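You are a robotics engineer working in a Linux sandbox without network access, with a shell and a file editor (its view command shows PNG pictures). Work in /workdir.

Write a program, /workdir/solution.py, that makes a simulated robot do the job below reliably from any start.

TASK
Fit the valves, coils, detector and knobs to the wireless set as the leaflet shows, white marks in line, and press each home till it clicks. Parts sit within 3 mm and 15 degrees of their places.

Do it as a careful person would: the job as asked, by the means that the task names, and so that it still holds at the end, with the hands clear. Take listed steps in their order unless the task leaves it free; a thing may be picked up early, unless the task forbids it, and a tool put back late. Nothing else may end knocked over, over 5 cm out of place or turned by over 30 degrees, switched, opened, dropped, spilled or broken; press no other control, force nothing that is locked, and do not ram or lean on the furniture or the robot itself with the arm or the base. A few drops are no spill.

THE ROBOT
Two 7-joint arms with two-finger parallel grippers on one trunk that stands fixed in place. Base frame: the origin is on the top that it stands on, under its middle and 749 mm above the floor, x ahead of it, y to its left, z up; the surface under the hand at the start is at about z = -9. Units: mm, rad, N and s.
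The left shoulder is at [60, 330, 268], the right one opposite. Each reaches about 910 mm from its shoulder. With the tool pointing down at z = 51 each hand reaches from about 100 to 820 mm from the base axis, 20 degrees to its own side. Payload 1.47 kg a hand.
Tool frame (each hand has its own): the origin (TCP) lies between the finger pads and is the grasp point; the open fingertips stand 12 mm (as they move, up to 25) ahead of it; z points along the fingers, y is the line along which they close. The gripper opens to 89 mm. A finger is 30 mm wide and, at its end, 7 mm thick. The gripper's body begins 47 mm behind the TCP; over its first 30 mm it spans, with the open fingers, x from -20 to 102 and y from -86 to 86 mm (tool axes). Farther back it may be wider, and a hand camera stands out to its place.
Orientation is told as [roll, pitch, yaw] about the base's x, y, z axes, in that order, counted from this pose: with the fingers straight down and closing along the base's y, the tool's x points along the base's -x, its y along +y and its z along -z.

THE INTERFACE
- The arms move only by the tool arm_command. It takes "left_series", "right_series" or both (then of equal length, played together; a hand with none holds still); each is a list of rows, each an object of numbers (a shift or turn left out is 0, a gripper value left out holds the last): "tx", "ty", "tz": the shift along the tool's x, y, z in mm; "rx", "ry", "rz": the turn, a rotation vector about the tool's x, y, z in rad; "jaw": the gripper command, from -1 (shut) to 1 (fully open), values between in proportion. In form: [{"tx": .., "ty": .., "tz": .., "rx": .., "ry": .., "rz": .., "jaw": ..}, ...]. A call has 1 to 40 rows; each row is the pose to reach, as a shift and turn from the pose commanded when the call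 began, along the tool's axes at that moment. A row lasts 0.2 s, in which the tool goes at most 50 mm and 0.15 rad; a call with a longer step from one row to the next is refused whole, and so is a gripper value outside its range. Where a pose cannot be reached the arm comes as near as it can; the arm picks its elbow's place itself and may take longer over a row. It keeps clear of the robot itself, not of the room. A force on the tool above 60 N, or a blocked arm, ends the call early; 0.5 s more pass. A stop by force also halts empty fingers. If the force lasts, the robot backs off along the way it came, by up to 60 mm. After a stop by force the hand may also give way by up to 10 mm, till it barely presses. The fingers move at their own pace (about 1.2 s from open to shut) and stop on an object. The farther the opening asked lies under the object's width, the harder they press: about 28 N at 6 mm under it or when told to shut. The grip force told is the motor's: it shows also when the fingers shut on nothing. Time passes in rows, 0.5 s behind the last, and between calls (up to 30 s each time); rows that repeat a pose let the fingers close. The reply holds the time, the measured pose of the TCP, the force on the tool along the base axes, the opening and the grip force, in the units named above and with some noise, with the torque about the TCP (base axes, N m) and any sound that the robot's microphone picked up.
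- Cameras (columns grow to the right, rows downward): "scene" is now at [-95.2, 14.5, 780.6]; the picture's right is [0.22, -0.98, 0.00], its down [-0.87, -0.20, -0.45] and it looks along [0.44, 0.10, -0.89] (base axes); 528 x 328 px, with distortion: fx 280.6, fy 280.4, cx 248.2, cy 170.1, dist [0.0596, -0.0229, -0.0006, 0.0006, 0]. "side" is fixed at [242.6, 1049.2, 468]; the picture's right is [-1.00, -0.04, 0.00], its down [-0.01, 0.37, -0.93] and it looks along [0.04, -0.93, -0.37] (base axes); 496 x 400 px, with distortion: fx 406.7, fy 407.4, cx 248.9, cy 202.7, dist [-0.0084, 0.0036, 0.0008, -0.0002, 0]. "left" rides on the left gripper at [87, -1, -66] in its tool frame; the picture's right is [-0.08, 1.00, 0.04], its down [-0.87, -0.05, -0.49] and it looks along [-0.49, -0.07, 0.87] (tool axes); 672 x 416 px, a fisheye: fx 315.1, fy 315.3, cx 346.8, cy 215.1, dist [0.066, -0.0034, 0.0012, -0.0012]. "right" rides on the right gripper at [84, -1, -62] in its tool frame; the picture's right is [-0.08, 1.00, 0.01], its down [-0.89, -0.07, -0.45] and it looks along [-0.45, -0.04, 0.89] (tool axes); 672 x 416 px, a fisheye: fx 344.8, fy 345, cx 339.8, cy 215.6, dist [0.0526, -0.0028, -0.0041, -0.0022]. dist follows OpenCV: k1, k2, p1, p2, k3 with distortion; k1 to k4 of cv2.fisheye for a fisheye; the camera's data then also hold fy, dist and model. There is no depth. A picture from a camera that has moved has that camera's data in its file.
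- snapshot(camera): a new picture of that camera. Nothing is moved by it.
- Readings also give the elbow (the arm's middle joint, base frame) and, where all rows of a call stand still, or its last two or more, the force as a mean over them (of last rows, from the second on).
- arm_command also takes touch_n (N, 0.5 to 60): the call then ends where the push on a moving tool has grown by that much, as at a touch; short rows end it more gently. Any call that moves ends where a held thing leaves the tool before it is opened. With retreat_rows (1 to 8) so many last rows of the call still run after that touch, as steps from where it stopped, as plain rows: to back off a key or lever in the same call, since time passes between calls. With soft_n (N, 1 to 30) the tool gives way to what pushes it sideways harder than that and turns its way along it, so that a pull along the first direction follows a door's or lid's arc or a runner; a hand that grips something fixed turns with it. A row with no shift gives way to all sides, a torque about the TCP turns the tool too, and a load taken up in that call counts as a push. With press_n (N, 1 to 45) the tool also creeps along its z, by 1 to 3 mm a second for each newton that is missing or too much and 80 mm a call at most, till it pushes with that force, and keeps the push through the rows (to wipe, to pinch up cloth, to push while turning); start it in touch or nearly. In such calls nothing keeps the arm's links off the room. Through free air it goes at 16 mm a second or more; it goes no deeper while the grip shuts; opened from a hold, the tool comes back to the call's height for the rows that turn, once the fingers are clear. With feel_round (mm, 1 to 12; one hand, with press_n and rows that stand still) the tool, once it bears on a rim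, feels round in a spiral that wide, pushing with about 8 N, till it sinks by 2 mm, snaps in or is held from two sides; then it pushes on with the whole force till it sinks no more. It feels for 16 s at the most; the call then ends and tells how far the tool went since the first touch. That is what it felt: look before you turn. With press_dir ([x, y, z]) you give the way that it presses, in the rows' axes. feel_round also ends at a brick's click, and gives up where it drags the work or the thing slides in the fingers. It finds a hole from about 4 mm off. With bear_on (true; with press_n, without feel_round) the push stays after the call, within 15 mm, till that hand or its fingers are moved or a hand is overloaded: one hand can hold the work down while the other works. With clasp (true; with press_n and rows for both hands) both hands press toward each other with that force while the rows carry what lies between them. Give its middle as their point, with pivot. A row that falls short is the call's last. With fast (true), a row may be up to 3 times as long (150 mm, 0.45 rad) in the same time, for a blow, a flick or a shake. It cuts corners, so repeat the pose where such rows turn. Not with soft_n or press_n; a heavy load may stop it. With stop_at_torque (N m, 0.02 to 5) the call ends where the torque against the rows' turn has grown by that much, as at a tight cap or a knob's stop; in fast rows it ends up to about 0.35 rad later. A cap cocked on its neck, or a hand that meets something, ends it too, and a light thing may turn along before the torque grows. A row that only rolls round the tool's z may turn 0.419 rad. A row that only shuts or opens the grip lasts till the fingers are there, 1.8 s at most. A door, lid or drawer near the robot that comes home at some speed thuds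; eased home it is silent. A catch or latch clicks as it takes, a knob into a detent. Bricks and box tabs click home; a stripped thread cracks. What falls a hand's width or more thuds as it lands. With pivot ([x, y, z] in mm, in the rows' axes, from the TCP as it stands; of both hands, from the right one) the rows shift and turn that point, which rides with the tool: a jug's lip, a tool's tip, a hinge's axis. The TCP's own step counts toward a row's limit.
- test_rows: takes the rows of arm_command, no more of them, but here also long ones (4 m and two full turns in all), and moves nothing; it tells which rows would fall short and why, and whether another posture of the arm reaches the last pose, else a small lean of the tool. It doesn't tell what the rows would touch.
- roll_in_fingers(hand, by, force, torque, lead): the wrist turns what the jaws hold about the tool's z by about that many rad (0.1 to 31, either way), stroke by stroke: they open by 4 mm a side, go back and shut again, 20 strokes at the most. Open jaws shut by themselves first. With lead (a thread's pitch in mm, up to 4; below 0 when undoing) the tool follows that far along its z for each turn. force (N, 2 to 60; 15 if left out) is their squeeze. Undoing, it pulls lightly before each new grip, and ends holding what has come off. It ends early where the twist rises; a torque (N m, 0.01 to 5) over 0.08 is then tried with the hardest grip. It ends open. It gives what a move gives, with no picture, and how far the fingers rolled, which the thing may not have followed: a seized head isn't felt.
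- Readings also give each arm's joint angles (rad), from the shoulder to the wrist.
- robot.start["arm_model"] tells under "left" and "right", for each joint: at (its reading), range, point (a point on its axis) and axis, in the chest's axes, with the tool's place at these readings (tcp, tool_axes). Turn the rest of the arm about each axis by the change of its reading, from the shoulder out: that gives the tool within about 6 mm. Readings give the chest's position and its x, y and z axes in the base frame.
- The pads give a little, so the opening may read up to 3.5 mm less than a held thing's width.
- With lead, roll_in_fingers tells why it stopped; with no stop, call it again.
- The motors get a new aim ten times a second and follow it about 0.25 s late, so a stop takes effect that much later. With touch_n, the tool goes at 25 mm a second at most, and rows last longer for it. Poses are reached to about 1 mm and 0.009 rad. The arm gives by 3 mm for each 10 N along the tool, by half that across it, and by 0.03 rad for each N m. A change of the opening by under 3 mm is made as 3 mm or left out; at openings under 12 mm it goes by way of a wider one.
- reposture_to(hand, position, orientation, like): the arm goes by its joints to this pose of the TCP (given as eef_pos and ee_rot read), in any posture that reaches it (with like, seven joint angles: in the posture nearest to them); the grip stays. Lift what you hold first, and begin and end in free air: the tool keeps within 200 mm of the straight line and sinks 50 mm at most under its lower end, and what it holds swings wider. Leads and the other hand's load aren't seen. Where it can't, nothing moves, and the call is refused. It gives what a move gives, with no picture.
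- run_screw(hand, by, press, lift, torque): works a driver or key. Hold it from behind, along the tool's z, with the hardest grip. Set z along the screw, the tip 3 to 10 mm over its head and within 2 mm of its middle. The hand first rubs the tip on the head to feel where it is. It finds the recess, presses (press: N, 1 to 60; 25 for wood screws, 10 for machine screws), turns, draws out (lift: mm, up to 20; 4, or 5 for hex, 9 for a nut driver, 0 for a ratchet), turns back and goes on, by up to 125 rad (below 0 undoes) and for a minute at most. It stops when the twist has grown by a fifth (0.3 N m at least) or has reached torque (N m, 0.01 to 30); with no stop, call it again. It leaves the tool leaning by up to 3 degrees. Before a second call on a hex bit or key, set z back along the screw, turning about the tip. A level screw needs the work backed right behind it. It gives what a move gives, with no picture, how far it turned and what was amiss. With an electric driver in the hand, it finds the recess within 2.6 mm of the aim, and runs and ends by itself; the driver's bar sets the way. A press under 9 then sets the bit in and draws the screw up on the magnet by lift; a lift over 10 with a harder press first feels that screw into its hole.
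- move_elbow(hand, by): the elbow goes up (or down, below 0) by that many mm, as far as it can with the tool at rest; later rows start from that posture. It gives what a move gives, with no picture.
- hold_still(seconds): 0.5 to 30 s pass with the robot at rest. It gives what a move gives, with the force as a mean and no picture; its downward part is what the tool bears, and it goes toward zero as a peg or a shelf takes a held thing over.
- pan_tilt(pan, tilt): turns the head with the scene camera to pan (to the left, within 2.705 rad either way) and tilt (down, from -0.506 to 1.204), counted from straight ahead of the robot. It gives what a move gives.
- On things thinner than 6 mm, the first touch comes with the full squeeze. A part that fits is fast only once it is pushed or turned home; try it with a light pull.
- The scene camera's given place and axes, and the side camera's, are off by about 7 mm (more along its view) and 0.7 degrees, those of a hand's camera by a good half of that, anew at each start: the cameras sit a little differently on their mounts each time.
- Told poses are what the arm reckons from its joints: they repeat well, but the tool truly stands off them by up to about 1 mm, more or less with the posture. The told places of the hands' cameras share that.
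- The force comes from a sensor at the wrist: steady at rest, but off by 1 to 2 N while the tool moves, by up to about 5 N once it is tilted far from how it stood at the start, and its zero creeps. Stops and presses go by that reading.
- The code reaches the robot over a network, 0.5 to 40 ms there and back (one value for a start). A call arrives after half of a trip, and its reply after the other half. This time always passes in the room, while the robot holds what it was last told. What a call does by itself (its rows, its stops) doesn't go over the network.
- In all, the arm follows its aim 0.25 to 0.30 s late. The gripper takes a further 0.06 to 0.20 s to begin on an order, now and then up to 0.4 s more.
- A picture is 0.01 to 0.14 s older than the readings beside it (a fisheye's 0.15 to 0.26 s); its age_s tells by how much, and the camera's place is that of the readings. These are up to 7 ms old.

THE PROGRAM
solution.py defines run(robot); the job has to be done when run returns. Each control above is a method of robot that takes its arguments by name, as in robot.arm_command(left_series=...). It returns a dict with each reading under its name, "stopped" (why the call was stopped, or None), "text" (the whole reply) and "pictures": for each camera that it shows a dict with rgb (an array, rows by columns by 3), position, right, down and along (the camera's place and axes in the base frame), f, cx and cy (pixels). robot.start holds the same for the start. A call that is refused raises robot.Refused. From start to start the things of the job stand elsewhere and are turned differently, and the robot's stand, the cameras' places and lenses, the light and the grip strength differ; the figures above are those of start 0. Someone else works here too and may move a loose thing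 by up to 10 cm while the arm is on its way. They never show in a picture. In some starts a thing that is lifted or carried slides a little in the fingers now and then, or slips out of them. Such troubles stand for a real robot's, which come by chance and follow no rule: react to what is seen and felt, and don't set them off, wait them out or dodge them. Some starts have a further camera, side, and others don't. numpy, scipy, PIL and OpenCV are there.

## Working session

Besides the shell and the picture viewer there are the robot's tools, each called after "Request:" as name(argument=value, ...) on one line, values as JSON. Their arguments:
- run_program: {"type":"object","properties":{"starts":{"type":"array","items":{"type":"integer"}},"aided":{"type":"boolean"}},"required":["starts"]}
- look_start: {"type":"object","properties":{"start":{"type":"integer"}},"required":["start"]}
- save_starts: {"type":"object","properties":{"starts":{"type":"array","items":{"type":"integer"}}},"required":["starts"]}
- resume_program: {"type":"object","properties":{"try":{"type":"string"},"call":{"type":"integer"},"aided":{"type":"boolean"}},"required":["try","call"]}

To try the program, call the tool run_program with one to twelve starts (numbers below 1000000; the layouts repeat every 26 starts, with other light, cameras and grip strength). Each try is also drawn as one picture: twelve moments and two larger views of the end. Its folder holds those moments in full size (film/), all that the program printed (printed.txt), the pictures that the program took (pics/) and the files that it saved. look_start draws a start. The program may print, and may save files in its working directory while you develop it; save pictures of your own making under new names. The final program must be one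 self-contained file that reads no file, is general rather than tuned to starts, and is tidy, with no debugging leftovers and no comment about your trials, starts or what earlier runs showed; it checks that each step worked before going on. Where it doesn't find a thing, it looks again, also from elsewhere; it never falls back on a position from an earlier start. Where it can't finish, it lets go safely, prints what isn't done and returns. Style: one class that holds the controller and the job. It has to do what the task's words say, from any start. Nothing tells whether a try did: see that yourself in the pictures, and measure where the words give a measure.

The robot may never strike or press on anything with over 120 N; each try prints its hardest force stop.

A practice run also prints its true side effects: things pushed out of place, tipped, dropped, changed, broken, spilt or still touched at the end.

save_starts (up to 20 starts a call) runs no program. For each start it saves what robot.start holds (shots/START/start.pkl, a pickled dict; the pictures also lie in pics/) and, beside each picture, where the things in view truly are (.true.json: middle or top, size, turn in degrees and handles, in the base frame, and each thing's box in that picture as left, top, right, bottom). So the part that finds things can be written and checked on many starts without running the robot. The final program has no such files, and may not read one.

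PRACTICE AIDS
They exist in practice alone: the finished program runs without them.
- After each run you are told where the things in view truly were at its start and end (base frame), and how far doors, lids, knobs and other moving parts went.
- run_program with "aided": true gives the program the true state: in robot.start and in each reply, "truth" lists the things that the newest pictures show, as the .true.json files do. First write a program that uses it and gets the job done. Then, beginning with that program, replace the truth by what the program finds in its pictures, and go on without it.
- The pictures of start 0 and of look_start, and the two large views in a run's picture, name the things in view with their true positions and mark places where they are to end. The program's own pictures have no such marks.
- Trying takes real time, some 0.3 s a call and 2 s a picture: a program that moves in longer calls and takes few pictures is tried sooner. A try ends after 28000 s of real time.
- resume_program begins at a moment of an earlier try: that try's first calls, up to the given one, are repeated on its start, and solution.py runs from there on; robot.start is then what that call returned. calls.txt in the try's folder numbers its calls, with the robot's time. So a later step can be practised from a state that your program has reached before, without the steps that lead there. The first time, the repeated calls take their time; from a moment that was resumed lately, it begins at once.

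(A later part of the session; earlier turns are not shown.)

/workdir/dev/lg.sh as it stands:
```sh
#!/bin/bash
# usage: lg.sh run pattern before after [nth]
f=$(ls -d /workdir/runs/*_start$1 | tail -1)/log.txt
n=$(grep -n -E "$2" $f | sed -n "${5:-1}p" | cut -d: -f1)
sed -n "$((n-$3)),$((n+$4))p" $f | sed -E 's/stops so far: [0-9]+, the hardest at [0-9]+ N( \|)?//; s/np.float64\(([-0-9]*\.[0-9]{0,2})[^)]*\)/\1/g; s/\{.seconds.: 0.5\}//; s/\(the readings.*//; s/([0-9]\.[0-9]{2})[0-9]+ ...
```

Request:
run_program(starts=[472,473,474,475,476,477,478,479,480,481,482,483], aided=true)

```text
start 472: the program ran to its end; ended at 1214 s after 790 calls; force stops 0; side effects: none; picture: runs/037_start472/film.png
truly, at the start (base frame, mm): 
truly, at the end (base frame, mm): wireless set middle [298.0, 206.0, 41.0], turned -80.0 degrees; green valve middle [352.0, 148.0, 107.0], turned -79.0 degrees; red valve middle [330.0, 269.0, 107.0], turned -79.0 degrees; blue valve middle [363.0, 88.0, 107.0], turned -80.0 degrees; yellow valve middle [341.0, 208.0, 107.0], turned -79.0 degrees; orange coil middle [318.0, 336.0, 108.0], turned -80.0 degrees; purple coil middle [240.0, 322.0, 102.0], turned -80.0 degrees; crystal detector middle [252.0, 255.0, 90.0], turned -80.0 degrees; tuning knob middle [263.0, 186.0, 79.0], turned -80.0 degrees; small knob middle [273.0, 129.0, 79.0], turned 81.0 degrees; tuning knob middle [284.0, 73.0, 79.0], turned -77.0 degrees
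TROUBLE crystal detector the left arm stopped (left hand): the held thing left the tool; the commanded pose is now 
TROUBLE blue valve it slipped out of the fingers
VERDICT OK 0/0 1/3 1 2 2 2 2/1 1/1 1/1 1/0
real 1629 cpu 242

start 473: the program ran to its end; ended at 1089 s after 733 calls; force stops 0; side effects: none; picture: runs/037_start473/film.png
truly, at the start (base frame, mm): wireless set middle [247.0, 51.0, 42.0], turned 78.0 degrees; green valve middle [451.0, -126.0, 15.0], turned 71.0 degrees; red valve middle [149.0, -253.0, 15.0], turned 116.0 degrees; blue valve middle [441.0, -381.0, 15.0], turned 128.0 degrees; yellow valve middle [459.0, -250.0, 15.0], turned -96.0 degrees; orange coil middle [386.0, 441.0, 7.0], turned 51.0 degrees; purple coil middle [661.0, 397.0, 7.0], turned 162.0 degrees; crystal detector middle [454.0, -6.0, 7.0], turned -171.0 degrees; tuning knob middle [467.0, 160.0, 10.0], turned -98.0 degrees; small knob middle [192.0, 294.0, 10.0], turned -4.0 degrees; tuning knob middle [562.0, 346.0, 10.0], turned 91.0 degrees; coil block middle [406.0, 300.0, 8.0], turned -101.0 degrees; valve block middle [312.0, -250.0, 4.0], turned -103.0 degrees; leaflet middle [651.0, -52.0, 135.0], turned -96.0 degrees
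truly, at the end (base frame, mm): wireless set middle [247.0, 51.0, 42.0], turned 78.0 degrees; green valve middle [216.0, 132.0, 114.0], turned 77.0 degrees; red valve middle [189.0, 2.0, 114.0], turned 77.0 degrees; blue valve middle [230.0, 198.0, 114.0], turned 77.0 degrees; yellow valve middle [204.0, 67.0, 114.0], turned 79.0 degrees; orange coil middle [173.0, -71.0, 115.0], turned -102.0 degrees; purple coil middle [258.0, -88.0, 109.0], turned -102.0 degrees; crystal detector middle [273.0, -16.0, 95.0], turned -102.0 degrees; tuning knob middle [316.0, 180.0, 83.0], turned 78.0 degrees; small knob middle [303.0, 119.0, 83.0], turned -107.0 degrees; tuning knob middle [290.0, 58.0, 83.0], turned 78.0 degrees
TROUBLE orange coil the set had to be measured anew
VERDICT OK 1/0 1/0 1 2 2 2 1/-1 2/1 1/-1 1/-1
real 1502 cpu 183

start 474: the program ran to its end; ended at 1180 s after 757 calls; force stops 0; side effects: none; picture: runs/037_start474/film.png
truly, at the start (base frame, mm): wireless set middle [231.0, -103.0, 34.0], turned 94.0 degrees; green valve middle [444.0, -16.0, 8.0], turned 79.0 degrees; red valve middle [467.0, -274.0, 8.0], turned -63.0 degrees; blue valve middle [477.0, -372.0, 8.0], turned 155.0 degrees; yellow valve middle [449.0, -148.0, 8.0], turned 97.0 degrees; orange coil middle [257.0, 365.0, -1.0], turned -148.0 degrees; purple coil middle [133.0, 237.0, 0.0], turned -65.0 degrees; crystal detector middle [231.0, 175.0, 0.0], turned -159.0 degrees; tuning knob middle [553.0, 312.0, 3.0], turned 122.0 degrees; small knob middle [211.0, 120.0, 3.0], turned 172.0 degrees; tuning knob middle [375.0, 281.0, 3.0], turned 51.0 degrees; leaflet middle [644.0, 6.0, 116.0], turned -95.0 degrees; coil block middle [346.0, 161.0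, 1.0], turned -91.0 degrees; valve block middle [357.0, -388.0, -3.0], turned -86.0 degrees
truly, at the end (base frame, mm): wireless set middle [231.0, -103.0, 34.0], turned 94.0 degrees; green valve middle [181.0, -34.0, 105.0], turned 93.0 degrees; red valve middle [189.0, -165.0, 105.0], turned 94.0 degrees; blue valve middle [177.0, 31.0, 105.0], turned 94.0 degrees; yellow valve middle [185.0, -100.0, 105.0], turned 94.0 degrees; orange coil middle [193.0, -238.0, 106.0], turned -87.0 degrees; purple coil middle [278.0, -233.0, 100.0], turned -87.0 degrees; crystal detector middle [273.0, -160.0, 86.0], turned 93.0 degrees; tuning knob middle [270.0, -86.0, 75.0], turned 93.0 degrees; small knob middle [267.0, -25.0, 75.0], turned 166.0 degrees; tuning knob middle [263.0, 37.0, 75.0], turned 94.0 degrees
drag crystal detector [  3. 100.   0.] [-0.18  0.18 -0.97]
drag purple coil [ 74. -68.  -0.] [-0.36  0.41 -0.84]
aside 15.0 30
TROUBLE orange coil the set had to be measured anew
VERDICT OK 1/-1 2/0 2 1 2 2 1/0 1/0 2/-1 2/0
real 1613 cpu 211

start 475: the program ran to its end; ended at 1286 s after 838 calls; force stops 0; side effects: none; picture: runs/037_start475/film.png
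truly, at the start (base frame, mm): wireless set middle [365.0, 90.0, 33.0], turned -98.0 degrees; green valve middle [413.0, -197.0, 10.0], turned 122.0 degrees; red valve middle [96.0, -116.0, 10.0], turned -70.0 degrees; blue valve middle [157.0, -9.0, 10.0], turned -38.0 degrees; yellow valve middle [232.0, -294.0, 10.0], turned -67.0 degrees; orange coil middle [290.0, 480.0, 2.0], turned 62.0 degrees; purple coil middle [651.0, 453.0, 2.0], turned 167.0 degrees; crystal detector middle [164.0, 172.0, 2.0], turned -47.0 degrees; tuning knob middle [519.0, 424.0, 5.0], turned 3.0 degrees; small knob middle [591.0, 280.0, 5.0], turned -52.0 degrees; tuning knob middle [418.0, 472.0, 5.0], turned 29.0 degrees; leaflet middle [659.0, -18.0, 130.0], turned -109.0 degrees; coil block middle [434.0, 336.0, 3.0], turned -103.0 degrees; valve block middle [295.0, -189.0, 0.0], turned -104.0 degrees
truly, at the end (base frame, mm): wireless set middle [365.0, 90.0, 33.0], turned -98.0 degrees; green valve middle [396.0, 21.0, 96.0], turned -100.0 degrees; red valve middle [413.0, 136.0, 96.0], turned -98.0 degrees; blue valve middle [388.0, -37.0, 96.0], turned -99.0 degrees; yellow valve middle [405.0, 78.0, 96.0], turned -99.0 degrees; orange coil middle [423.0, 200.0, 97.0], turned -98.0 degrees; purple coil middle [348.0, 211.0, 91.0], turned -98.0 degrees; crystal detector middle [339.0, 147.0, 79.0], turned -98.0 degrees; tuning knob middle [327.0, 82.0, 69.0], turned -98.0 degrees; small knob middle [320.0, 28.0, 69.0], turned -55.0 degrees; tuning knob middle [312.0, -26.0, 69.0], turned -99.0 degrees
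PRESS tuning knob False 30 -5.0
TROUBLE crystal detector it slipped out of the fingers
TROUBLE yellow valve it slipped out of the fingers
TROUBLE green valve it slipped out of the fingers
VERDICT OK 1/0 1/-1 1 1 1 2 1/0 1/-1 1/-2 1/-1
real 1722 cpu 220

start 476: the program ran to its end; ended at 1257 s after 840 calls; force stops 0; side effects: none; picture: runs/037_start476/film.png
truly, at the start (base frame, mm): 
truly, at the end (base frame, mm): wireless set middle [280.0, 203.0, 39.0], turned 87.0 degrees; green valve middle [238.0, 277.0, 109.0], turned 88.0 degrees; red valve middle [231.0, 147.0, 109.0], turned 87.0 degrees; blue valve middle [241.0, 342.0, 110.0], turned 87.0 degrees; yellow valve middle [234.0, 212.0, 109.0], turned 88.0 degrees; orange coil middle [227.0, 74.0, 110.0], turned -93.0 degrees; purple coil middle [311.0, 70.0, 104.0], turned -94.0 degrees; crystal detector middle [315.0, 142.0, 91.0], turned -93.0 degrees; tuning knob middle [327.0, 338.0, 79.0], turned 87.0 degrees; small knob middle [324.0, 277.0, 79.0], turned -119.0 degrees; tuning knob middle [321.0, 216.0, 79.0], turned 87.0 degrees
PRESS small knob False 18 -6.3
drag yellow valve [  21. -149.    0.] [-0.51 -0.12 -0.85]
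VERDICT OK 1/0 1/0 1 2 1 1 1/0 0/1 1/1 1/0
real 1635 cpu 194

start 477: the program ran to its end; ended at 1267 s after 855 calls; force stops 0; side effects: none; picture: runs/037_start477/film.png
truly, at the start (base frame, mm): wireless set middle [311.0, 131.0, 38.0], turned -92.0 degrees; green valve middle [347.0, -307.0, 15.0], turned -180.0 degrees; red valve middle [434.0, -96.0, 15.0], turned -176.0 degrees; blue valve middle [144.0, -93.0, 16.0], turned 75.0 degrees; yellow valve middle [146.0, 13.0, 15.0], turned 148.0 degrees; orange coil middle [334.0, 519.0, 8.0], turned -109.0 degrees; purple coil middle [572.0, 451.0, 8.0], turned 86.0 degrees; crystal detector middle [194.0, 361.0, 8.0], turned 84.0 degrees; tuning knob middle [166.0, 488.0, 11.0], turned 147.0 degrees; small knob middle [428.0, 214.0, 11.0], turned -6.0 degrees; tuning knob middle [519.0, 375.0, 11.0], turned 72.0 degrees; coil block middle [347.0, 389.0, 9.0], turned -89.0 degrees; leaflet middle [608.0, 18.0, 136.0], turned -98.0 degrees; valve block middle [321.0, -156.0, 5.0], turned -92.0 degrees
truly, at the end (base frame, mm): wireless set middle [311.0, 131.0, 38.0], turned -92.0 degrees; green valve middle [350.0, 66.0, 101.0], turned -92.0 degrees; red valve middle [353.0, 181.0, 101.0], turned -91.0 degrees; blue valve middle [348.0, 8.0, 101.0], turned -92.0 degrees; yellow valve middle [351.0, 124.0, 101.0], turned -92.0 degrees; orange coil middle [356.0, 246.0, 102.0], turned -91.0 degrees; purple coil middle [281.0, 248.0, 96.0], turned -92.0 degrees; crystal detector middle [279.0, 184.0, 84.0], turned -91.0 degrees; tuning knob middle [272.0, 11.0, 74.0], turned -86.0 degrees; small knob middle [274.0, 65.0, 74.0], turned -13.0 degrees; tuning knob middle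 [275.0, 119.0, 74.0], turned -91.0 degrees
TROUBLE tuning knob it did not find its way in
drag crystal detector [-64. 211.   0.] [-0.44 -0.31 -0.84]
TROUBLE orange coil it slipped out of the fingers
VERDICT OK 0/1 1/6 1 1 1 1 1/1 1/0 0/0 0/0
real 1618 cpu 194

start 478: the program did not end by itself; ended at 999 s after 637 calls; force stops 0; side effects: none; picture: runs/037_start478/film.png
truly, at the start (base frame, mm): wireless set middle [518.0, -201.0, 37.0], turned -134.0 degrees; green valve middle [881.0, 95.0, 11.0], turned 97.0 degrees; red valve middle [769.0, -184.0, 11.0], turned 110.0 degrees; blue valve middle [915.0, -235.0, 11.0], turned -147.0 degrees; yellow valve middle [702.0, 73.0, 11.0], turned -77.0 degrees; orange coil middle [544.0, 104.0, 3.0], turned 85.0 degrees; purple coil middle [235.0, -162.0, 3.0], turned 35.0 degrees; crystal detector middle [213.0, -52.0, 3.0], turned 170.0 degrees; tuning knob middle [132.0, -227.0, 6.0], turned 58.0 degrees; small knob middle [165.0, 163.0, 6.0], turned 7.0 degrees; tuning knob middle [154.0, 73.0, 6.0], turned -21.0 degrees; coil block middle [309.0, 4.0, 4.0], turned -4.0 degrees; leaflet middle [668.0, 259.0, 128.0], turned -2.0 degrees
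truly, at the end (base frame, mm): wireless set middle [518.0, -201.0, 37.0], turned -134.0 degrees; green valve middle [851.0, 107.0, 11.0], turned -102.0 degrees; red valve middle [591.0, -190.0, 108.0], turned -133.0 degrees; blue valve middle [915.0, -235.0, 11.0], turned -147.0 degrees; yellow valve middle [547.0, -237.0, 108.0], turned -135.0 degrees; orange coil middle [643.0, -138.0, 109.0], turned 46.0 degrees; purple coil middle [582.0, -80.0, 102.0], turned 46.0 degrees; crystal detector middle [532.0, -132.0, 89.0], turned 46.0 degrees; tuning knob middle [394.0, -271.0, 78.0], turned -133.0 degrees; small knob middle [436.0, -227.0, 78.0], turned -33.0 degrees; tuning knob middle [479.0, -183.0, 78.0], turned -135.0 degrees; valve block middle [847.0, -61.0, 0.0], turned -4.0 degrees; leaflet middle [668.0, 259.0, 128.0], turned -2.0 degrees
drag green valve [-220.   12.    0.] [ 0.53  0.06 -0.84]

start 479: the program ran to its end; ended at 1215 s after 808 calls; force stops 0; side effects: none; picture: runs/037_start479/film.png
truly, at the start (base frame, mm): wireless set middle [528.0, 36.0, 37.0], turned -107.0 degrees; green valve middle [371.0, -181.0, 14.0], turned 45.0 degrees; red valve middle [239.0, 103.0, 14.0], turned 64.0 degrees; blue valve middle [129.0, -141.0, 14.0], turned -6.0 degrees; yellow valve middle [243.0, -185.0, 14.0], turned 135.0 degrees; orange coil middle [555.0, -247.0, 7.0], turned 179.0 degrees; purple coil middle [671.0, -74.0, 7.0], turned -93.0 degrees; crystal detector middle [900.0, -369.0, 7.0], turned -44.0 degrees; tuning knob middle [749.0, -338.0, 10.0], turned -23.0 degrees; small knob middle [814.0, 69.0, 10.0], turned 99.0 degrees; tuning knob middle [764.0, -443.0, 10.0], turned 43.0 degrees;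 leaflet middle [407.0, -412.0, 134.0], turned 173.0 degrees; valve block middle [213.0, -45.0, 4.0], turned 123.0 degrees
truly, at the end (base frame, mm): wireless set middle [528.0, 36.0, 37.0], turned -107.0 degrees; green valve middle [549.0, -37.0, 100.0], turned -107.0 degrees; red valve middle [582.0, 74.0, 100.0], turned -106.0 degrees; blue valve middle [532.0, -93.0, 100.0], turned -106.0 degrees; yellow valve middle [565.0, 19.0, 101.0], turned -106.0 degrees; orange coil middle [601.0, 137.0, 101.0], turned 73.0 degrees; purple coil middle [529.0, 158.0, 96.0], turned 73.0 degrees; crystal detector middle [511.0, 96.0, 84.0], turned 73.0 degrees; tuning knob middle [458.0, -71.0, 74.0], turned -106.0 degrees; small knob middle [474.0, -19.0, 74.0], turned -2.0 degrees; tuning knob middle [490.0, 34.0, 74.0], turned -106.0 degrees
drag crystal detector [-30. 147.   0.] [ 0.64 -0.   -0.76]
TROUBLE purple coil the set had to be measured anew
VERDICT OK 1/1 1/1 2 2 2 2 1/1 2/1 1/0 0/1
real 1609 cpu 197

start 480: the program ran to its end; ended at 1252 s after 808 calls; force stops 1, the hardest at 60 N; side effects: none; picture: runs/037_start480/film.png
truly, at the start (base frame, mm): wireless set middle [266.0, -113.0, 34.0], turned -95.0 degrees; green valve middle [377.0, -335.0, 10.0], turned -149.0 degrees; red valve middle [383.0, -177.0, 10.0], turned 147.0 degrees; blue valve middle [70.0, -155.0, 10.0], turned -44.0 degrees; yellow valve middle [345.0, -546.0, 10.0], turned -86.0 degrees; orange coil middle [546.0, 185.0, 3.0], turned 72.0 degrees; purple coil middle [411.0, 21.0, 3.0], turned -4.0 degrees; crystal detector middle [397.0, -79.0, 3.0], turned -32.0 degrees; tuning knob middle [132.0, 198.0, 6.0], turned 174.0 degrees;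 small knob middle [53.0, 218.0, 6.0], turned 41.0 degrees; tuning knob middle [374.0, 375.0, 6.0], turned -68.0 degrees; coil block middle [321.0, 144.0, 4.0], turned -118.0 degrees; leaflet middle [584.0, -163.0, 122.0], turned -105.0 degrees; valve block middle [258.0, -393.0, 0.0], turned -94.0 degrees
truly, at the end (base frame, mm): wireless set middle [267.0, -113.0, 34.0], turned -95.0 degrees; green valve middle [302.0, -181.0, 97.0], turned -94.0 degrees; red valve middle [313.0, -64.0, 97.0], turned -96.0 degrees; blue valve middle [296.0, -238.0, 97.0], turned -95.0 degrees; yellow valve middle [307.0, -122.0, 97.0], turned -95.0 degrees; orange coil middle [319.0, 1.0, 98.0], turned -95.0 degrees; purple coil middle [244.0, 8.0, 92.0], turned -95.0 degrees; crystal detector middle [238.0, -57.0, 81.0], turned -96.0 degrees; tuning knob middle [219.0, -231.0, 70.0], turned -95.0 degrees; small knob middle [224.0, -177.0, 70.0], turned 128.0 degrees; tuning knob middle [230.0, -122.0, 70.0], turned -96.0 degrees
drag crystal detector [102. 110.   0.] [ 0.  0. -1.]
drag crystal detector [68. 73.  0.] [ 0.   -0.01 -1.  ]
drag purple coil [30.  4.  0.] [-0. -0. -1.]
VERDICT OK 1/-1 2/0 1 1 1 1 0/-1 1/0 1/1 2/0
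real 1627 cpu 212

start 481: the program ran to its end; ended at 1403 s after 921 calls; force stops 0; side effects: none; picture: runs/037_start481/film.png
truly, at the start (base frame, mm): wireless set middle [321.0, -77.0, 38.0], turned -105.0 degrees; green valve middle [462.0, -80.0, 12.0], turned 162.0 degrees; red valve middle [47.0, -149.0, 12.0], turned -18.0 degrees; blue valve middle [165.0, -424.0, 12.0], turned -157.0 degrees; yellow valve middle [388.0, -367.0, 12.0], turned -104.0 degrees; orange coil middle [586.0, 193.0, 4.0], turned -173.0 degrees; purple coil middle [314.0, 445.0, 4.0], turned 165.0 degrees; crystal detector middle [139.0, 201.0, 4.0], turned 176.0 degrees; tuning knob middle [510.0, 166.0, 7.0], turned 31.0 degrees; small knob middle [249.0, 221.0, 7.0], turned -7.0 degrees; tuning knob middle [446.0, 289.0, 7.0], turned 177.0 degrees; coil block middle [387.0, 195.0, 5.0], turned -107.0 degrees; leaflet middle [597.0, -122.0, 122.0], turned -102.0 degrees
truly, at the end (base frame, mm): wireless set middle [321.0, -77.0, 38.0], turned -105.0 degrees; green valve middle [346.0, -156.0, 107.0], turned -103.0 degrees; red valve middle [379.0, -32.0, 107.0], turned -104.0 degrees; blue valve middle [331.0, -219.0, 107.0], turned -106.0 degrees; yellow valve middle [363.0, -94.0, 107.0], turned -105.0 degrees; orange coil middle [398.0, 37.0, 108.0], turned -105.0 degrees; purple coil middle [318.0, 59.0, 102.0], turned 75.0 degrees; crystal detector middle [300.0, -11.0, 89.0], turned 75.0 degrees; tuning knob middle [248.0, -197.0, 78.0], turned -106.0 degrees; small knob middle [264.0, -139.0, 78.0], turned -22.0 degrees; tuning knob middle [279.0, -80.0, 78.0], turned -105.0 degrees
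PRESS tuning knob False 33 -4.6
drag green valve [ 71. 208.   0.] [ 0.05 -0.07 -1.  ]
drag green valve [ 38. 145.   0.] [-0.4   0.3  -0.87]
VERDICT OK 2/0 1/-1 2 2 2 2 2/1 1/0 2/2 1/-1
real 1774 cpu 228

start 482: the program ran to its end; ended at 1162 s after 758 calls; force stops 0; side effects: none; picture: runs/037_start482/film.png
truly, at the start (base frame, mm): wireless set middle [307.0, 75.0, 39.0], turned 79.0 degrees; green valve middle [457.0, -75.0, 14.0], turned -3.0 degrees; red valve middle [422.0, -183.0, 14.0], turned -14.0 degrees; blue valve middle [287.0, -362.0, 14.0], turned -172.0 degrees; yellow valve middle [104.0, -102.0, 13.0], turned 141.0 degrees; orange coil middle [419.0, 470.0, 5.0], turned 30.0 degrees; purple coil middle [494.0, 220.0, 5.0], turned 103.0 degrees; crystal detector middle [272.0, 385.0, 6.0], turned 52.0 degrees; tuning knob middle [195.0, 430.0, 9.0], turned 3.0 degrees; small knob middle [92.0, 166.0, 9.0], turned 138.0 degrees; tuning knob middle [571.0, 411.0, 9.0], turned -174.0 degrees; leaflet middle [628.0, 0.0, 137.0], turned -104.0 degrees; coil block middle [406.0, 313.0, 7.0], turned -95.0 degrees; valve block middle [258.0, -210.0, 3.0], turned -86.0 degrees
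truly, at the end (base frame, mm): wireless set middle [307.0, 75.0, 39.0], turned 79.0 degrees; green valve middle [277.0, 151.0, 107.0], turned 80.0 degrees; red valve middle [253.0, 27.0, 107.0], turned 79.0 degrees; blue valve middle [289.0, 213.0, 107.0], turned 80.0 degrees; yellow valve middle [265.0, 89.0, 107.0], turned 80.0 degrees; orange coil middle [240.0, -42.0, 108.0], turned -101.0 degrees; purple coil middle [319.0, -57.0, 102.0], turned -101.0 degrees; crystal detector middle [332.0, 12.0, 89.0], turned -101.0 degrees; tuning knob middle [370.0, 197.0, 78.0], turned 74.0 degrees; small knob middle [359.0, 139.0, 78.0], turned 118.0 degrees; tuning knob middle [348.0, 81.0, 78.0], turned 78.0 degrees
TROUBLE purple coil the left arm stopped (left hand): the held thing left the tool; the commanded pose is now 
lay flat purple coil [-0.97 -0.    0.24] 0.518470622538604
VERDICT OK 1/-1 0/-5 1 1 1 2 1/0 1/1 1/1 1/1
real 1625 cpu 237

start 483: the program ran to its end; ended at 1111 s after 738 calls; force stops 0; side effects: none; picture: runs/037_start483/film.png
truly, at the start (base frame, mm): wireless set middle [331.0, 19.0, 40.0], turned -84.0 degrees; green valve middle [159.0, -103.0, 15.0], turned 77.0 degrees; red valve middle [484.0, -11.0, 15.0], turned -23.0 degrees; blue valve middle [261.0, -256.0, 16.0], turned 44.0 degrees; yellow valve middle [168.0, -274.0, 15.0], turned -156.0 degrees; orange coil middle [293.0, 455.0, 7.0], turned 86.0 degrees; purple coil middle [451.0, 462.0, 7.0], turned -145.0 degrees; crystal detector middle [171.0, -10.0, 8.0], turned -100.0 degrees; tuning knob middle [70.0, 70.0, 11.0], turned 122.0 degrees; small knob middle [452.0, 308.0, 11.0], turned 143.0 degrees; tuning knob middle [96.0, 218.0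, 11.0], turned 151.0 degrees; leaflet middle [646.0, 35.0, 138.0], turned -81.0 degrees; coil block middle [337.0, 292.0, 9.0], turned -92.0 degrees; valve block middle [385.0, -262.0, 5.0], turned 95.0 degrees
truly, at the end (base frame, mm): wireless set middle [331.0, 19.0, 40.0], turned -84.0 degrees; green valve middle [382.0, -43.0, 107.0], turned -85.0 degrees; red valve middle [368.0, 79.0, 106.0], turned -84.0 degrees; blue valve middle [389.0, -104.0, 107.0], turned -84.0 degrees; yellow valve middle [376.0, 18.0, 106.0], turned -84.0 degrees; orange coil middle [361.0, 148.0, 107.0], turned -84.0 degrees; purple coil middle [282.0, 139.0, 101.0], turned -84.0 degrees; crystal detector middle [290.0, 71.0, 89.0], turned 97.0 degrees; tuning knob middle [295.0, 1.0, 78.0], turned -89.0 degrees; small knob middle [302.0, -56.0, 78.0], turned 58.0 degrees; tuning knob middle [308.0, -113.0, 78.0], turned -84.0 degrees
PRESS small knob False 17 -4.8
VERDICT OK 0/-5 1/0 1 1 1 1 1/0 1/0 1/-1 2/0
real 1528 cpu 184
```

```bash
cd /workdir/dev; tail -22 ../runs/037_start478/log.txt | cut -c1-200; tail -3 ../runs/037_start478/calls.txt; cat ../runs/037_start478/printed.txt; ls -la --time-style=full-iso ../runs/037_start478 ../runs/037_start479/log.txt| cut -c24-; dmesg 2>/dev/null | tail -5; free -m; W=200 ./lg.sh 480 "stops so far" 5 6
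```

```text
  #621 spot/look_at/look snap left
  #622 travel/<genexpr>/swing l t969.8 p[659.9, 79.3, 125.9] F[-0.3, 0.2, 0.6] w0.0 g21.4  
  #623 spot/look_at/look l t970.8 p[659.8, 79.4, 125.8] F[-0.5, 0.2, 0.5] w0.0 g21.8 {'seconds': 0.5} 
  #624 spot/look_at/look snap left
spot green valve [(np.float64(0.25), 135, np.float64(0.05)), (np.float64(0.1), 164, np.float64(1.0)), (np.float64(-0.1), 155, np.float64(0.05))]
  #625 travel/<genexpr>/swing l t975.5 p[605.8, 78.3, 234.6] F[-0.2, 0.4, 0.2] w0.0 g20.8   cpu 3.1
  #626 spot/look_at/look l t976.5 p[606.1, 78.1, 234.4] F[-0.3, 0.5, 0.3] w0.0 g21.8 {'seconds': 0.5} 
  #627 spot/look_at/look snap left
  #628 travel/<genexpr>/swing l t979.2 p[561.8, 111.1, 220.4] F[-0.3, 0.3, 0.8] w0.0 g21.3  
  #629 spot/look_at/look l t980.2 p[561.9, 111.2, 220.2] F[-0.4, 0.2, 0.5] w0.0 g21.3 {'seconds': 0.5} 
  #630 spot/look_at/look snap left
spot green valve [(np.float64(0.53), 189, np.float64(0.05)), (np.float64(0.4), 165, np.float64(0.94)), (np.float64(0.37), 134, np.float64(0.05))]
  #631 travel/<genexpr>/swing l t986.7 p[802.7, 131.5, 116.8] F[-0.5, 0.4, 0.7] w0.0 g21.2   cpu 3.5
  #632 spot/look_at/look l t987.7 p[802.7, 131.5, 116.6] F[-0.3, 0.7, 0.6] w0.0 g21.0 {'seconds': 0.5} 
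  #633 spot/look_at/look snap left
  #634 travel/<genexpr>/swing l t989.2 p[802.5, 94.4, 118.6] F[-0.3, 0.3, 0.8] w0.0 g21.0  
  #635 spot/look_at/look l t990.2 p[801.3, 94.6, 118.8] F[-0.3, 0.3, 0.5] w0.0 g20.9 {'seconds': 0.5} 
  #636 spot/look_at/look snap left
spot green valve [(np.float64(0.67), 1, np.float64(0.05)), (np.float64(0.39), 1, np.float64(0.05)), (np.float64(0.33), 41, np.float64(0.17))]
located OFF [-0.79 -0.56  0.27] yaw -170.5 tilt 87
PLAN green valve left False 16.4 (115, 3.5) [806.6  108.37   8.99] [413.39 -10.61   8.99]
  #637 next_step/take/set_jaw l t999.0 p[801.4, 94.6, 118.7] F[-0.4, 0.3, 0.7] w46.8 g0.1   cpu 7.0
633 990.2 s hold_still
634 990.2 s snapshot
635 999.0 s arm_command
drag green valve [-220.   12.    0.] [ 0.53  0.06 -0.84]
t 90951 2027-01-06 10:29:05.017767730 +0000 ../runs/037_start479/log.txt



ent     4096 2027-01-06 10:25:28.029758578 +0000 .
ent    12288 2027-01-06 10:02:34.121700629 +0000 ..
ent 52662395 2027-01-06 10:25:08.933757773 +0000 calls.pk
ent    14703 1970-01-01 00:00:00.000000000 +0000 calls.txt
ent   328614 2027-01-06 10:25:04.205757573 +0000 dump.pk
ent     4096 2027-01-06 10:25:27.685758564 +0000 film
ent  1797687 1970-01-01 00:00:00.000000000 +0000 film.png
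ent    72358 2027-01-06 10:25:08.961757774 +0000 log.txt
ent    12288 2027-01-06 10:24:40.806824534 +0000 pics
ent       57 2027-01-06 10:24:00.933754905 +0000 printed.txt
ent   112484 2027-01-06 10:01:40.252875285 +0000 solution.py
               total        used        free      shared  buff/cache   available
Mem:            3983         339        3687          13         159        3643
Swap:              0           0           0
  #215 travel/move/follow r t331.1 p[393.7, -82.8, 91.4] F[0.1, 0.1, 0.3] w0.0 g22.6  
  #216 touch/move/follow r t333.4 p[394.1, -82.7, 66.5] F[0.5, 0.2, -0.3] w0.0 g22.4 {'touch_n': 4} 
  #217 touch/move/follow r t336.2 p[393.6, -82.0, 38.8] F[0.3, 0.3, -0.1] w0.0 g22.5 {'touch_n': 3} 
  #218 touch/move/follow r t337.7 p[394.6, -82.1, 36.2] F[0.2, 0.2, 0.2] w0.0 g22.6 {'touch_n': 3} stopped in row 5 (right hand): TOUCH
drag crystal detector [102. 110.   0.] [ 0.  0. -1.]
  #219 drag/move/follow r t341.2 p[432.2, -40.4, 36.1] F[-0.1, 0.5, 0.6] w0.0 g22.1 {'press_n': 5}  stopped in row 15 (right hand): the force on the tool passed its limit at 60 N 
  #220 take/drag/set_jaw r t342.1 p[432.4, -40.4, 36.3] F[0.1, 0.6, 0.0] w0.0 g22.8  
  #221 rise/move/follow r t343.1 p[432.4, -40.8, 90.8] F[0.3, 0.4, -0.3] w0.0 g22.3  
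  #222 travel/<genexpr>/swing r t344.9 p[537.4, -6.5, 128.0] F[0.2, 0.6, -0.4] w0.0 g23.4  
  #223 spot/look_at/look r t345.9 p[536.9, -6.0, 127.9] F[0.0, 0.4, -0.2] w0.0 g22.9  
  #224 spot/look_at/look snap right
  #225 travel/<genexpr>/swing r t347.7 p[502.8, 61.8, 134.9] F[0.0, 0.3, -0.1] w0.0 g22.9  
```

```bash
cd /workdir; ls; ls dev src bak; wc -l src/*; free -m; nproc; cat dev/tmem.py
```

```text
bak
dev
pics
runs
shots
solution.py
src
start0
v
bak:
final3.py
s1
s2
s3
s4

dev:
base0.py
build.py
cam0.py
core.py
data.py
ed.py
kin0.py
lg.sh
lint.py
log5.pk
m_parts.py
m_set.py
m_set2.py
metro.py
mont.py
par15.pk
par15b.pk
proxy.py
pv.py
rep.pk
self.pk
show.py
sm.sh
t1.py
t10.py
t11.py
t12.py
t13.py
t14.py
t15.py
t16.py
t17.py
t18.py
t19.py
t2.py
t3.py
t4.py
t442.py
t4b.py
t4c.py
t5.py
t6.py
t7.py
t8.py
t9.py
tblk.py
tcorner.py
tdeck.py
tdrop.py
tgrip.py
tmem.py
tmp.py
tmp2.py
troute.py
truth_dump.py
tself.py
tset.py
tslip.py
tspot.py
tsurvey.py
tyaw.py
x_drop.py
x_exp.py
x_flip.py
x_res.py
x_run.py
x_survey.py
x_true.py

src:
a_geometry.py
b1_things.py
b2_vision.py
c_arm.py
d_const.py
e_motion.py
f_look.py
g_plan.py
h_job.py
   130 src/a_geometry.py
   206 src/b1_things.py
   417 src/b2_vision.py
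   156 src/c_arm.py
     9 src/d_const.py
   340 src/e_motion.py
   320 src/f_look.py
   145 src/g_plan.py
   343 src/h_job.py
  2066 total
               total        used        free      shared  buff/cache   available
Mem:            3983         344        3685          13         155        3639
Swap:              0           0           0
2
from data import *
import resource,tracemalloc
def m(t): print(t,resource.getrusage(0).ru_maxrss//1024,[x>>20 for x in tracemalloc.get_traced_memory()]); tracemalloc.reset_peak()
tracemalloc.start(); m('import')
D,j=cal_job(SURVEYS[0]); m('load')
j.find_set(); m('set')
j.fixed_furniture(); m('furn')
j.find_all(make_blocks(j.scale)+j.parts); m('find')
j.plan_transfer(j.parts[6]); m('plan')
j.plan_transfer(j.parts[0]); m('plan')
j.plan_transfer(j.parts[2]); m('plan')
```

```bash
cd /workdir; cat src/e_motion.py
```

```text
class WirelessSetJob:
    """The controller and the job. A step that fails raises RuntimeError."""

    def __init__(self, robot):
        self.robot = robot
        self.reading = robot.start
        self.arms = {hand: make_arm(robot.start, hand) for hand in HANDS}
        self.aim = {hand: self.tool(hand) for hand in HANDS}
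        self.told_mount = {hand: inverse(self.tool(hand)) @ camera_pose(self.picture(hand))
                           for hand in HANDS}
        self.mount = dict(self.told_mount)
        self.random = np.random.default_rng(1)
        self.table = -5.0
        self.scale = 1.0
        self.deck = self.top = self.plan = None
        self.set_checked = False
        self.dead_ends = 0
        self.mishaps = []
        self.furniture = []
        self.parts = []
        self.views = []
        self.held = None

    # ------------------------------------------------------------ readings and calls

    def tool(self, hand):
        pose = shift(self.reading[hand + "_eef_pos"])
        pose[:3, :3] = Rotation.from_euler("xyz", self.reading[hand + "_ee_rot"]).as_matrix()
        return pose @ FINGERS_DOWN

    def posture(self, hand):
        return np.array(self.reading[hand + "_joint angles"])

    def opening(self, hand):
        return float(np.clip(self.reading[hand + "_gripper_width"], 0, FULL_OPENING))

    def picture(self, camera):
        return self.robot.snapshot(camera=camera)["pictures"][camera]

    def force(self, hand):
        return np.array(self.reading.get(hand + "_mean force", self.reading[hand + "_contact_force"]))

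    def call(self, control, **arguments):
        """Uses a control, keeps its readings and listens; returns why it stopped early, if it did."""
        self.reading = getattr(self.robot, control)(**arguments)
        hands = np.array([self.tool(hand) for hand in HANDS])
        for sound in self.reading.get("heard", "").split(", "):
            home = sound in ("snap", "click")
            parts = [part for part in self.parts if part.fitted != home]
            if parts and (home or sound == "pop"):
                nearest = min(parts, key=lambda part: norm((self.deck @ part.seat - hands)[:, :2, 3]).min())
                nearest.fitted = home
        return self.reading["stopped"]

    def series(self, hand, poses):
        change = inverse(self.aim[hand]) @ poses
        rows = np.c_[change[:, :3, 3], rotation_of(change)].tolist()
        return {hand + "_series": [dict(zip(("tx", "ty", "tz", "rx", "ry", "rz"), row)) for row in rows]}

    def can_follow(self, hand, poses):
        return "short by" not in self.robot.test_rows(**self.series(hand, poses))["text"]

    def follow(self, hand, poses, **options):
        """Leads the tool through some poses; returns why it stopped early, if it did."""
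        stopped = self.call("arm_command", **self.series(hand, poses), **options)
        distance, angle = apart(self.tool(hand), poses[-1])
        strayed = max(distance, 100 * angle) > 3 + 1.2 * norm(self.force(hand))
        self.aim[hand] = self.tool(hand) if stopped or strayed or "press_n" in options else poses[-1]
        return stopped

    def move(self, hand, pose, step=40.0, rest=0, **options):
        """Moves the tool along a straight line and lets it rest there for so many rows."""
        change = inverse(self.aim[hand]) @ pose
        way, rotation = change[:3, 3], rotation_of(change)
        count = int(min(max(norm(way) / step, norm(rotation) / 0.12), 34)) + 1
        done = np.minimum(np.arange(1, count + rest + 1) / count, 1)[:, None]
        return self.follow(hand, self.aim[hand] @ shift(done * way) @ turn(done * rotation), **options)

    def lifted(self, poses, height):
        """Tool poses raised by a height; at the foot of a column they also draw away from it."""
        way = height * Z
        for arm in self.arms.values():
            away = (poses[..., :3, 3] - arm.points[0]) * (1, 1, 0)
            way = way + unit(away) * np.clip(120 - norm(away), 0, 0.8 * height)[..., None]
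        return shift(way) @ poses

    def rise(self, hand, height, **options):
        """Lifts the tool; where the arm cannot go straight up, it first steps aside."""
        goal = self.lifted(self.aim[hand], height)
        stopped = self.move(hand, goal, **options)
        if stopped or apart(self.tool(hand), goal)[0] < 8:
            return stopped
        around = self.surroundings(hand, self.posture(hand))
        for length, angle in grid((15, 35, 60), circle(12)):
            way = shift(length * heading(angle)) @ [shift(0.3 * length * Z) @ self.aim[hand], goal]
            if np.isfinite(self.hand_cost(way, *around, -2)).all() and self.can_follow(hand, way):
                say("aside", length, round(np.degrees(angle)))  # DEV
                return any(self.move(hand, pose, step=6, touch_n=5) for pose in way)
        return None

    def set_jaw(self, hand, opening):
        jaw = float(np.clip(2 * opening / FULL_OPENING - 1, -1, 1))
        if self.call("arm_command", **{hand + "_series": [{"jaw": jaw}] * 2}):
            self.aim[hand] = self.tool(hand)

    # ------------------------------------------------------------ keeping clear

    def obstacles(self, hand, without=None):
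        """All that this hand has to keep clear of while the other arm is parked."""
        other = OTHER[hand]
        places = forward(self.arms[other], PARKED[None])[1][0]
        found = trunk_obstacles(self.arms, self.reading["head pan, tilt"][0], berth=22)
        found.append(obstacle(other, capsule(places[1] - 60 * Z, places[3], 140)))
        found += self.furniture
        return found + [obstacle(part.name, apply(part.pose, part.hull)) for part in self.parts
                        if part.pose is not None and part is not without]

    def hand_cost(self, poses, balls, obstacles, margin=1.0):
        middles = apply(poses, balls[:, :3])
        cost = crowding(middles, balls[:, 3], balls[:, 4], obstacles, margin)
        lowest = (middles[..., 2] - 1.1 * balls[:, 3]).min(1)
        return np.where(lowest < self.table + margin, np.inf, cost)

    def link_cost(self, hand, postures, obstacles, margin=1.0):
        """A cost for how near the links come to things; infinite where they would touch."""
        middles, radii, comfort = link_balls(*forward(self.arms[hand], postures)[1:])
        cost = crowding(middles, radii, comfort, [thing for thing in obstacles if thing.name != hand], margin)
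        return np.where((middles[..., 2] - radii).min(1) < self.table + 10, np.inf, cost)

    def posture_cost(self, hand, postures):
        """A cost for awkward postures; infinite where the arm would meet itself or reach backward."""
        arm = self.arms[hand]
        tool, places, axes = forward(arm, postures)
        middles, radii, _ = link_balls(places, axes)
        wrist, camera = places[:, 5], (tool @ self.mount[hand])[:, None, :3, 3]
        from_column = norm((wrist - arm.points[0])[:, :2])
        room = np.minimum(postures - arm.limits[0], arm.limits[1] - postures)
        cost = 2 * (np.clip(1 - room / 0.2, 0, 1) ** 2).sum(1)
        cost += 3 * np.clip([-0.7, 0.9, 0.4] - postures[:, 1::2], 0, 0.8).sum(1)
        cost += 0.3 * postures[:, 2] ** 2 + 0.1 * postures[:, 4] ** 2
        cost += 15 * np.maximum(postures[:, 3] - 2.9, 0)
        cost += np.clip([170 - from_column, 50 - wrist[:, 0]], 0, None).sum(0) / 20
        for failed_hand, failed in self.mishaps:
            cost += 5 * (failed_hand == hand) * np.exp(-(norm(postures - failed) / 0.5) ** 2)
        cramped = (from_column < 125) | (wrist[:, 0] < -20) | (postures[:, 3] > 3.08)
        return np.where(cramped | ((norm(middles - camera) - radii).min(1) < 25), np.inf, cost)

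    def arm_cost(self, hand, postures, obstacles, margin=1.0):
        return self.link_cost(hand, postures, obstacles, margin) + self.posture_cost(hand, postures)

    def reach(self, hand, poses, balls, obstacles, above=0.0, margin=1.0):
        """For each pose a cost, and the posture that high above it from which to go down."""
        cost = self.hand_cost(poses, balls, obstacles, margin)
        postures = np.zeros((len(poses), 7))
        free = np.flatnonzero(np.isfinite(cost))
        if len(free):
            arm, tries = self.arms[hand], 3
            low = np.repeat(poses[free], tries, 0)
            found, good = solve_arm(arm, low, stock_seeds(arm, poses[free], tries), 10, 6)
            extra = np.where(good, self.arm_cost(hand, found, obstacles, margin), np.inf)
            best = extra.reshape(-1, tries).argmin(1) + tries * np.arange(len(free))
            found, extra = found[best], extra[best]
            if above:
                high = self.lifted(poses[free], above)
                found, good = solve_arm(arm, high, found, 4)
                extra = np.maximum(extra, self.arm_cost(hand, found, obstacles, margin))
                extra[~good] = np.inf
                extra += 3 * np.isinf(self.hand_cost(shift(2 * RUNG * Z) @ high, balls, obstacles, margin))
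                cost[free] = np.maximum(cost[free], self.hand_cost(high, balls, obstacles, margin))
            cost[free] += extra
            postures[free] = found
        return cost, postures

    def balls_for(self, hand, part):
        """The gripper as it closes on a part or lets it go."""
        return hand_balls(part.grips.width + 2 * PLAY, part.grips.width, self.mount[hand])

    def balls_now(self, hand):
        """The gripper as it is now, with what it holds."""
        balls = hand_balls(self.opening(hand), self.opening(hand), self.mount[hand])
        if self.held and self.held.hand == hand:
            load = apply(self.held.grip, self.held.part.hull)
            balls = np.r_[balls, np.c_[load, np.tile([0, 5], (len(load), 1))]]
        return balls

    # ------------------------------------------------------------ travelling

    def way_is_free(self, hand, a, b, balls, obstacles, least, most=38):
        """Whether the arm keeps clear between two postures: by least at the ends, by most in between."""
        postures = np.linspace(a, b, int(max(abs(b - a) * [40, 40, 30, 30, 20, 20, 8])) + 3)
        poses = forward(self.arms[hand], postures)[0]
        gone = norm(postures[:, None] - [a, b]).min(1)
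        margin = np.minimum(least + 70 * gone, most)
        return (poses[:, 2, 3].max() < max(580, self.tool(hand)[2, 3] + 25)
                and poses[:, 0, 3].min() > poses[[0, -1], 0, 3].min(initial=0) - 30
                and np.isfinite(self.hand_cost(poses, balls, obstacles, margin)).all()
                and np.isfinite(self.link_cost(hand, postures, obstacles, margin / 2)).all()
                and np.isfinite(self.posture_cost(hand, postures))[gone > 0.2].all())

    def ladder(self, hand, posture, balls, obstacles):
        """A posture and those straight above it, as far as the tool is free to rise."""
        arm, rungs = self.arms[hand], [posture]
        pose = forward(arm, posture[None])[0]
        while len(rungs) < 8 and pose[0, 2, 3] < 480:
            pose = self.lifted(pose, RUNG)
            found, good = solve_arm(arm, pose, rungs[-1:], 5)
            cost = self.hand_cost(pose, balls, obstacles, -2) + self.link_cost(hand, found, obstacles, -6)
            if not good[0] or np.isinf(cost[0]):
                break
            rungs.append(found[0])
        return rungs

    def surroundings(self, hand, goal):
        """The gripper and the obstacles for a trip, cut back so that both its ends are free."""
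        balls = self.balls_now(hand)
        tools, *joints = forward(self.arms[hand], np.array([self.posture(hand), goal]))
        gripper, links = (apply(tools, balls[:, :3]), balls[:, 3]), link_balls(*joints)[:2]
        obstacles = [slimmed(thing, *gripper) for thing in self.obstacles(hand)]
        return balls, [thing if thing.name == hand else slimmed(thing, *links) for thing in obstacles]

    def routes(self, hand, goal):
        """Yields free routes to a posture, each as a height to rise and postures to pass."""
        arm, (balls, obstacles) = self.arms[hand], self.surroundings(hand, goal)
        ladders = [self.ladder(hand, end, balls, obstacles) for end in (self.posture(hand), goal)]
        for least in 14, 0:
            trees = [[(RUNG * i, [rung]) for i, rung in enumerate(ladder)] for ladder in ladders]
            pairs = sorted(itertools.product(*trees), key=lambda pair: pair[0][0] + pair[1][0])
            for (rise, a), (_, b) in pairs:
                if self.way_is_free(hand, a[0], b[0], balls, obstacles, least):
                    yield rise, b
            for spread in np.linspace(0.03, 0.5, 300):
                (rise, a), (drop, b) = (tree[self.random.integers(len(tree))] for tree in trees)
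                via = a[-1] + self.random.random() * (b[-1] - a[-1])
                via[0] -= self.random.random() * max(via[0], 0)
                via[1:6] += self.random.random() * self.random.integers(2, size=5) * (PARKED - via)[1:6]
                via = np.clip(via + self.random.normal(0, spread, 7), *(arm.limits + [[0.1], [-0.1]]))
                if (not self.way_is_free(hand, via, via, balls, obstacles, 30)
                        or self.posture_cost(hand, via[None])[0] > 2 + 10 * spread):
                    continue
                from_a, from_b = (self.way_is_free(hand, end[-1], via, balls, obstacles, least)
                                  for end in (a, b))
                if from_a and from_b:
                    yield rise, a[1:] + [via] + b[::-1]
                trees[0] += [(rise, a + [via])] * bool(from_a and len(a) < 10 * spread)
                trees[1] += [(drop, b + [via])] * bool(from_b and len(b) < 10 * spread)

    def glide(self, hand, goal):
        """Leads the tool along the way that it takes when the joints go evenly to a posture."""
        start = self.posture(hand)
        poses = forward(self.arms[hand], np.linspace(start, goal, int(abs(goal - start).sum() / 0.04) + 2))[0]
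        for stretch in np.array_split(poses, len(poses) // 40 + 1):
            if not self.can_follow(hand, stretch):
                return None
            stopped = self.follow(hand, stretch)
            if stopped:
                return stopped
        return None

    def swing(self, hand, goal):
        """Goes to a posture in hops in which the tool goes nearly straight; tells if it got there.

        Each hop is checked anew, since the arm may have picked another elbow place than was planned.
        """
        def free():
            return self.way_is_free(hand, self.posture(hand), goal, *self.surroundings(hand, goal), -8, 15)

        postures = np.linspace(self.posture(hand), goal, 13)
        poses = forward(self.arms[hand], postures)[0]
        path = poses[:, :3, 3]
        bulge = norm(path - np.linspace(path[0], path[-1], 13)).max()
        if bulge > 110 or path[:, 2].min() < path[[0, -1], 2].min() - 30:
            if not (free() and self.swing(hand, postures[6])):
                return False
        if not free():
            say("REPLAN", hand)  # DEV
            return False
        try:
            stopped = self.call("reposture_to", hand=hand, position=path[-1].tolist(), like=goal.tolist(),
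                                orientation=roll_pitch_yaw(poses[-1] @ FINGERS_DOWN).tolist())
        except self.robot.Refused:
            stopped = self.glide(hand, goal)
        self.aim[hand] = self.tool(hand)
        if stopped:
            raise RuntimeError(f"the {hand} arm {stopped}")
        return apart(self.tool(hand), poses[-1], 100 * X)[0] < 10

    def ease_off(self, hand):
        """Shifts a hand that finds no way on a little towards where it has more room."""
        poses = shift(30 * unit(self.random.normal(size=(40, 3)))) @ self.aim[hand]
        postures, good = solve_arm(self.arms[hand], poses, [self.posture(hand)] * len(poses))
        balls, obstacles = self.surroundings(hand, self.posture(hand))
        cost = self.hand_cost(poses, balls, obstacles) + self.link_cost(hand, postures, obstacles)
        cost += np.minimum(self.posture_cost(hand, postures), 20) + abs(poses[:, 2, 3] - 350) / 100
        cost[~good] = np.inf
        say("ease off", hand, cost.min())  # DEV
        if np.isfinite(cost.min()):
            self.move(hand, poses[cost.argmin()], step=8, touch_n=5)

    def travel(self, hand, goal):
        """Brings an arm to a posture through free air."""
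        if abs(goal - PARKED)[:6].max() > 0:
            self.park(OTHER[hand])
        pose = forward(self.arms[hand], goal[None])[0][0]
        for failures in range(5):
            height, postures = next(itertools.islice(self.routes(hand, goal), 2 * failures, None), (0, []))
            if not postures:
                break
            if height:
                self.rise(hand, height)
            if all(self.swing(hand, posture) for posture in postures):
                if postures[-1] is not goal:
                    self.move(hand, pose, step=25)
                if apart(self.tool(hand), pose)[0] < 8:
                    self.dead_ends = 0
                    return
                break
        self.mishaps.append((hand, goal))
        self.dead_ends += 1
        if self.dead_ends > 20:
            raise TimeoutError(f"the {hand} arm is stuck")
        if self.dead_ends > 2:
            self.ease_off(hand)
        raise RuntimeError(f"the {hand} arm finds no way to its goal")

    def park(self, hand):
        now = self.posture(hand)
        if abs(now - PARKED)[:6].max() > 0.35:
            self.travel(hand, np.r_[PARKED[:6], np.clip(now[6], -2.8, 2.8)])

    def viewpoints(self, hand, target, ways, distance, rolls=circle(8)):
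        """Costs and postures for seeing a target along each way, the picture turned by each roll."""
        ways, downs = np.repeat(unit(ways), len(rolls), 0), np.tile(heading(rolls), (len(ways), 1))
        cameras = frame(downs, ways, target - distance * ways) @ turn(deg(-8) * X)
        cost, postures = self.reach(hand, cameras @ inverse(self.mount[hand]), self.balls_now(hand),
                                    self.obstacles(hand), margin=15)
        for thing in self.obstacles(hand):
            if distance_to(thing.faces, target) > 5:
                cost[hidden_by(thing.faces, target, cameras[:, :3, 3])] = np.inf
        return cost + 0.4 * abs(postures - self.posture(hand)).max(1), postures
```

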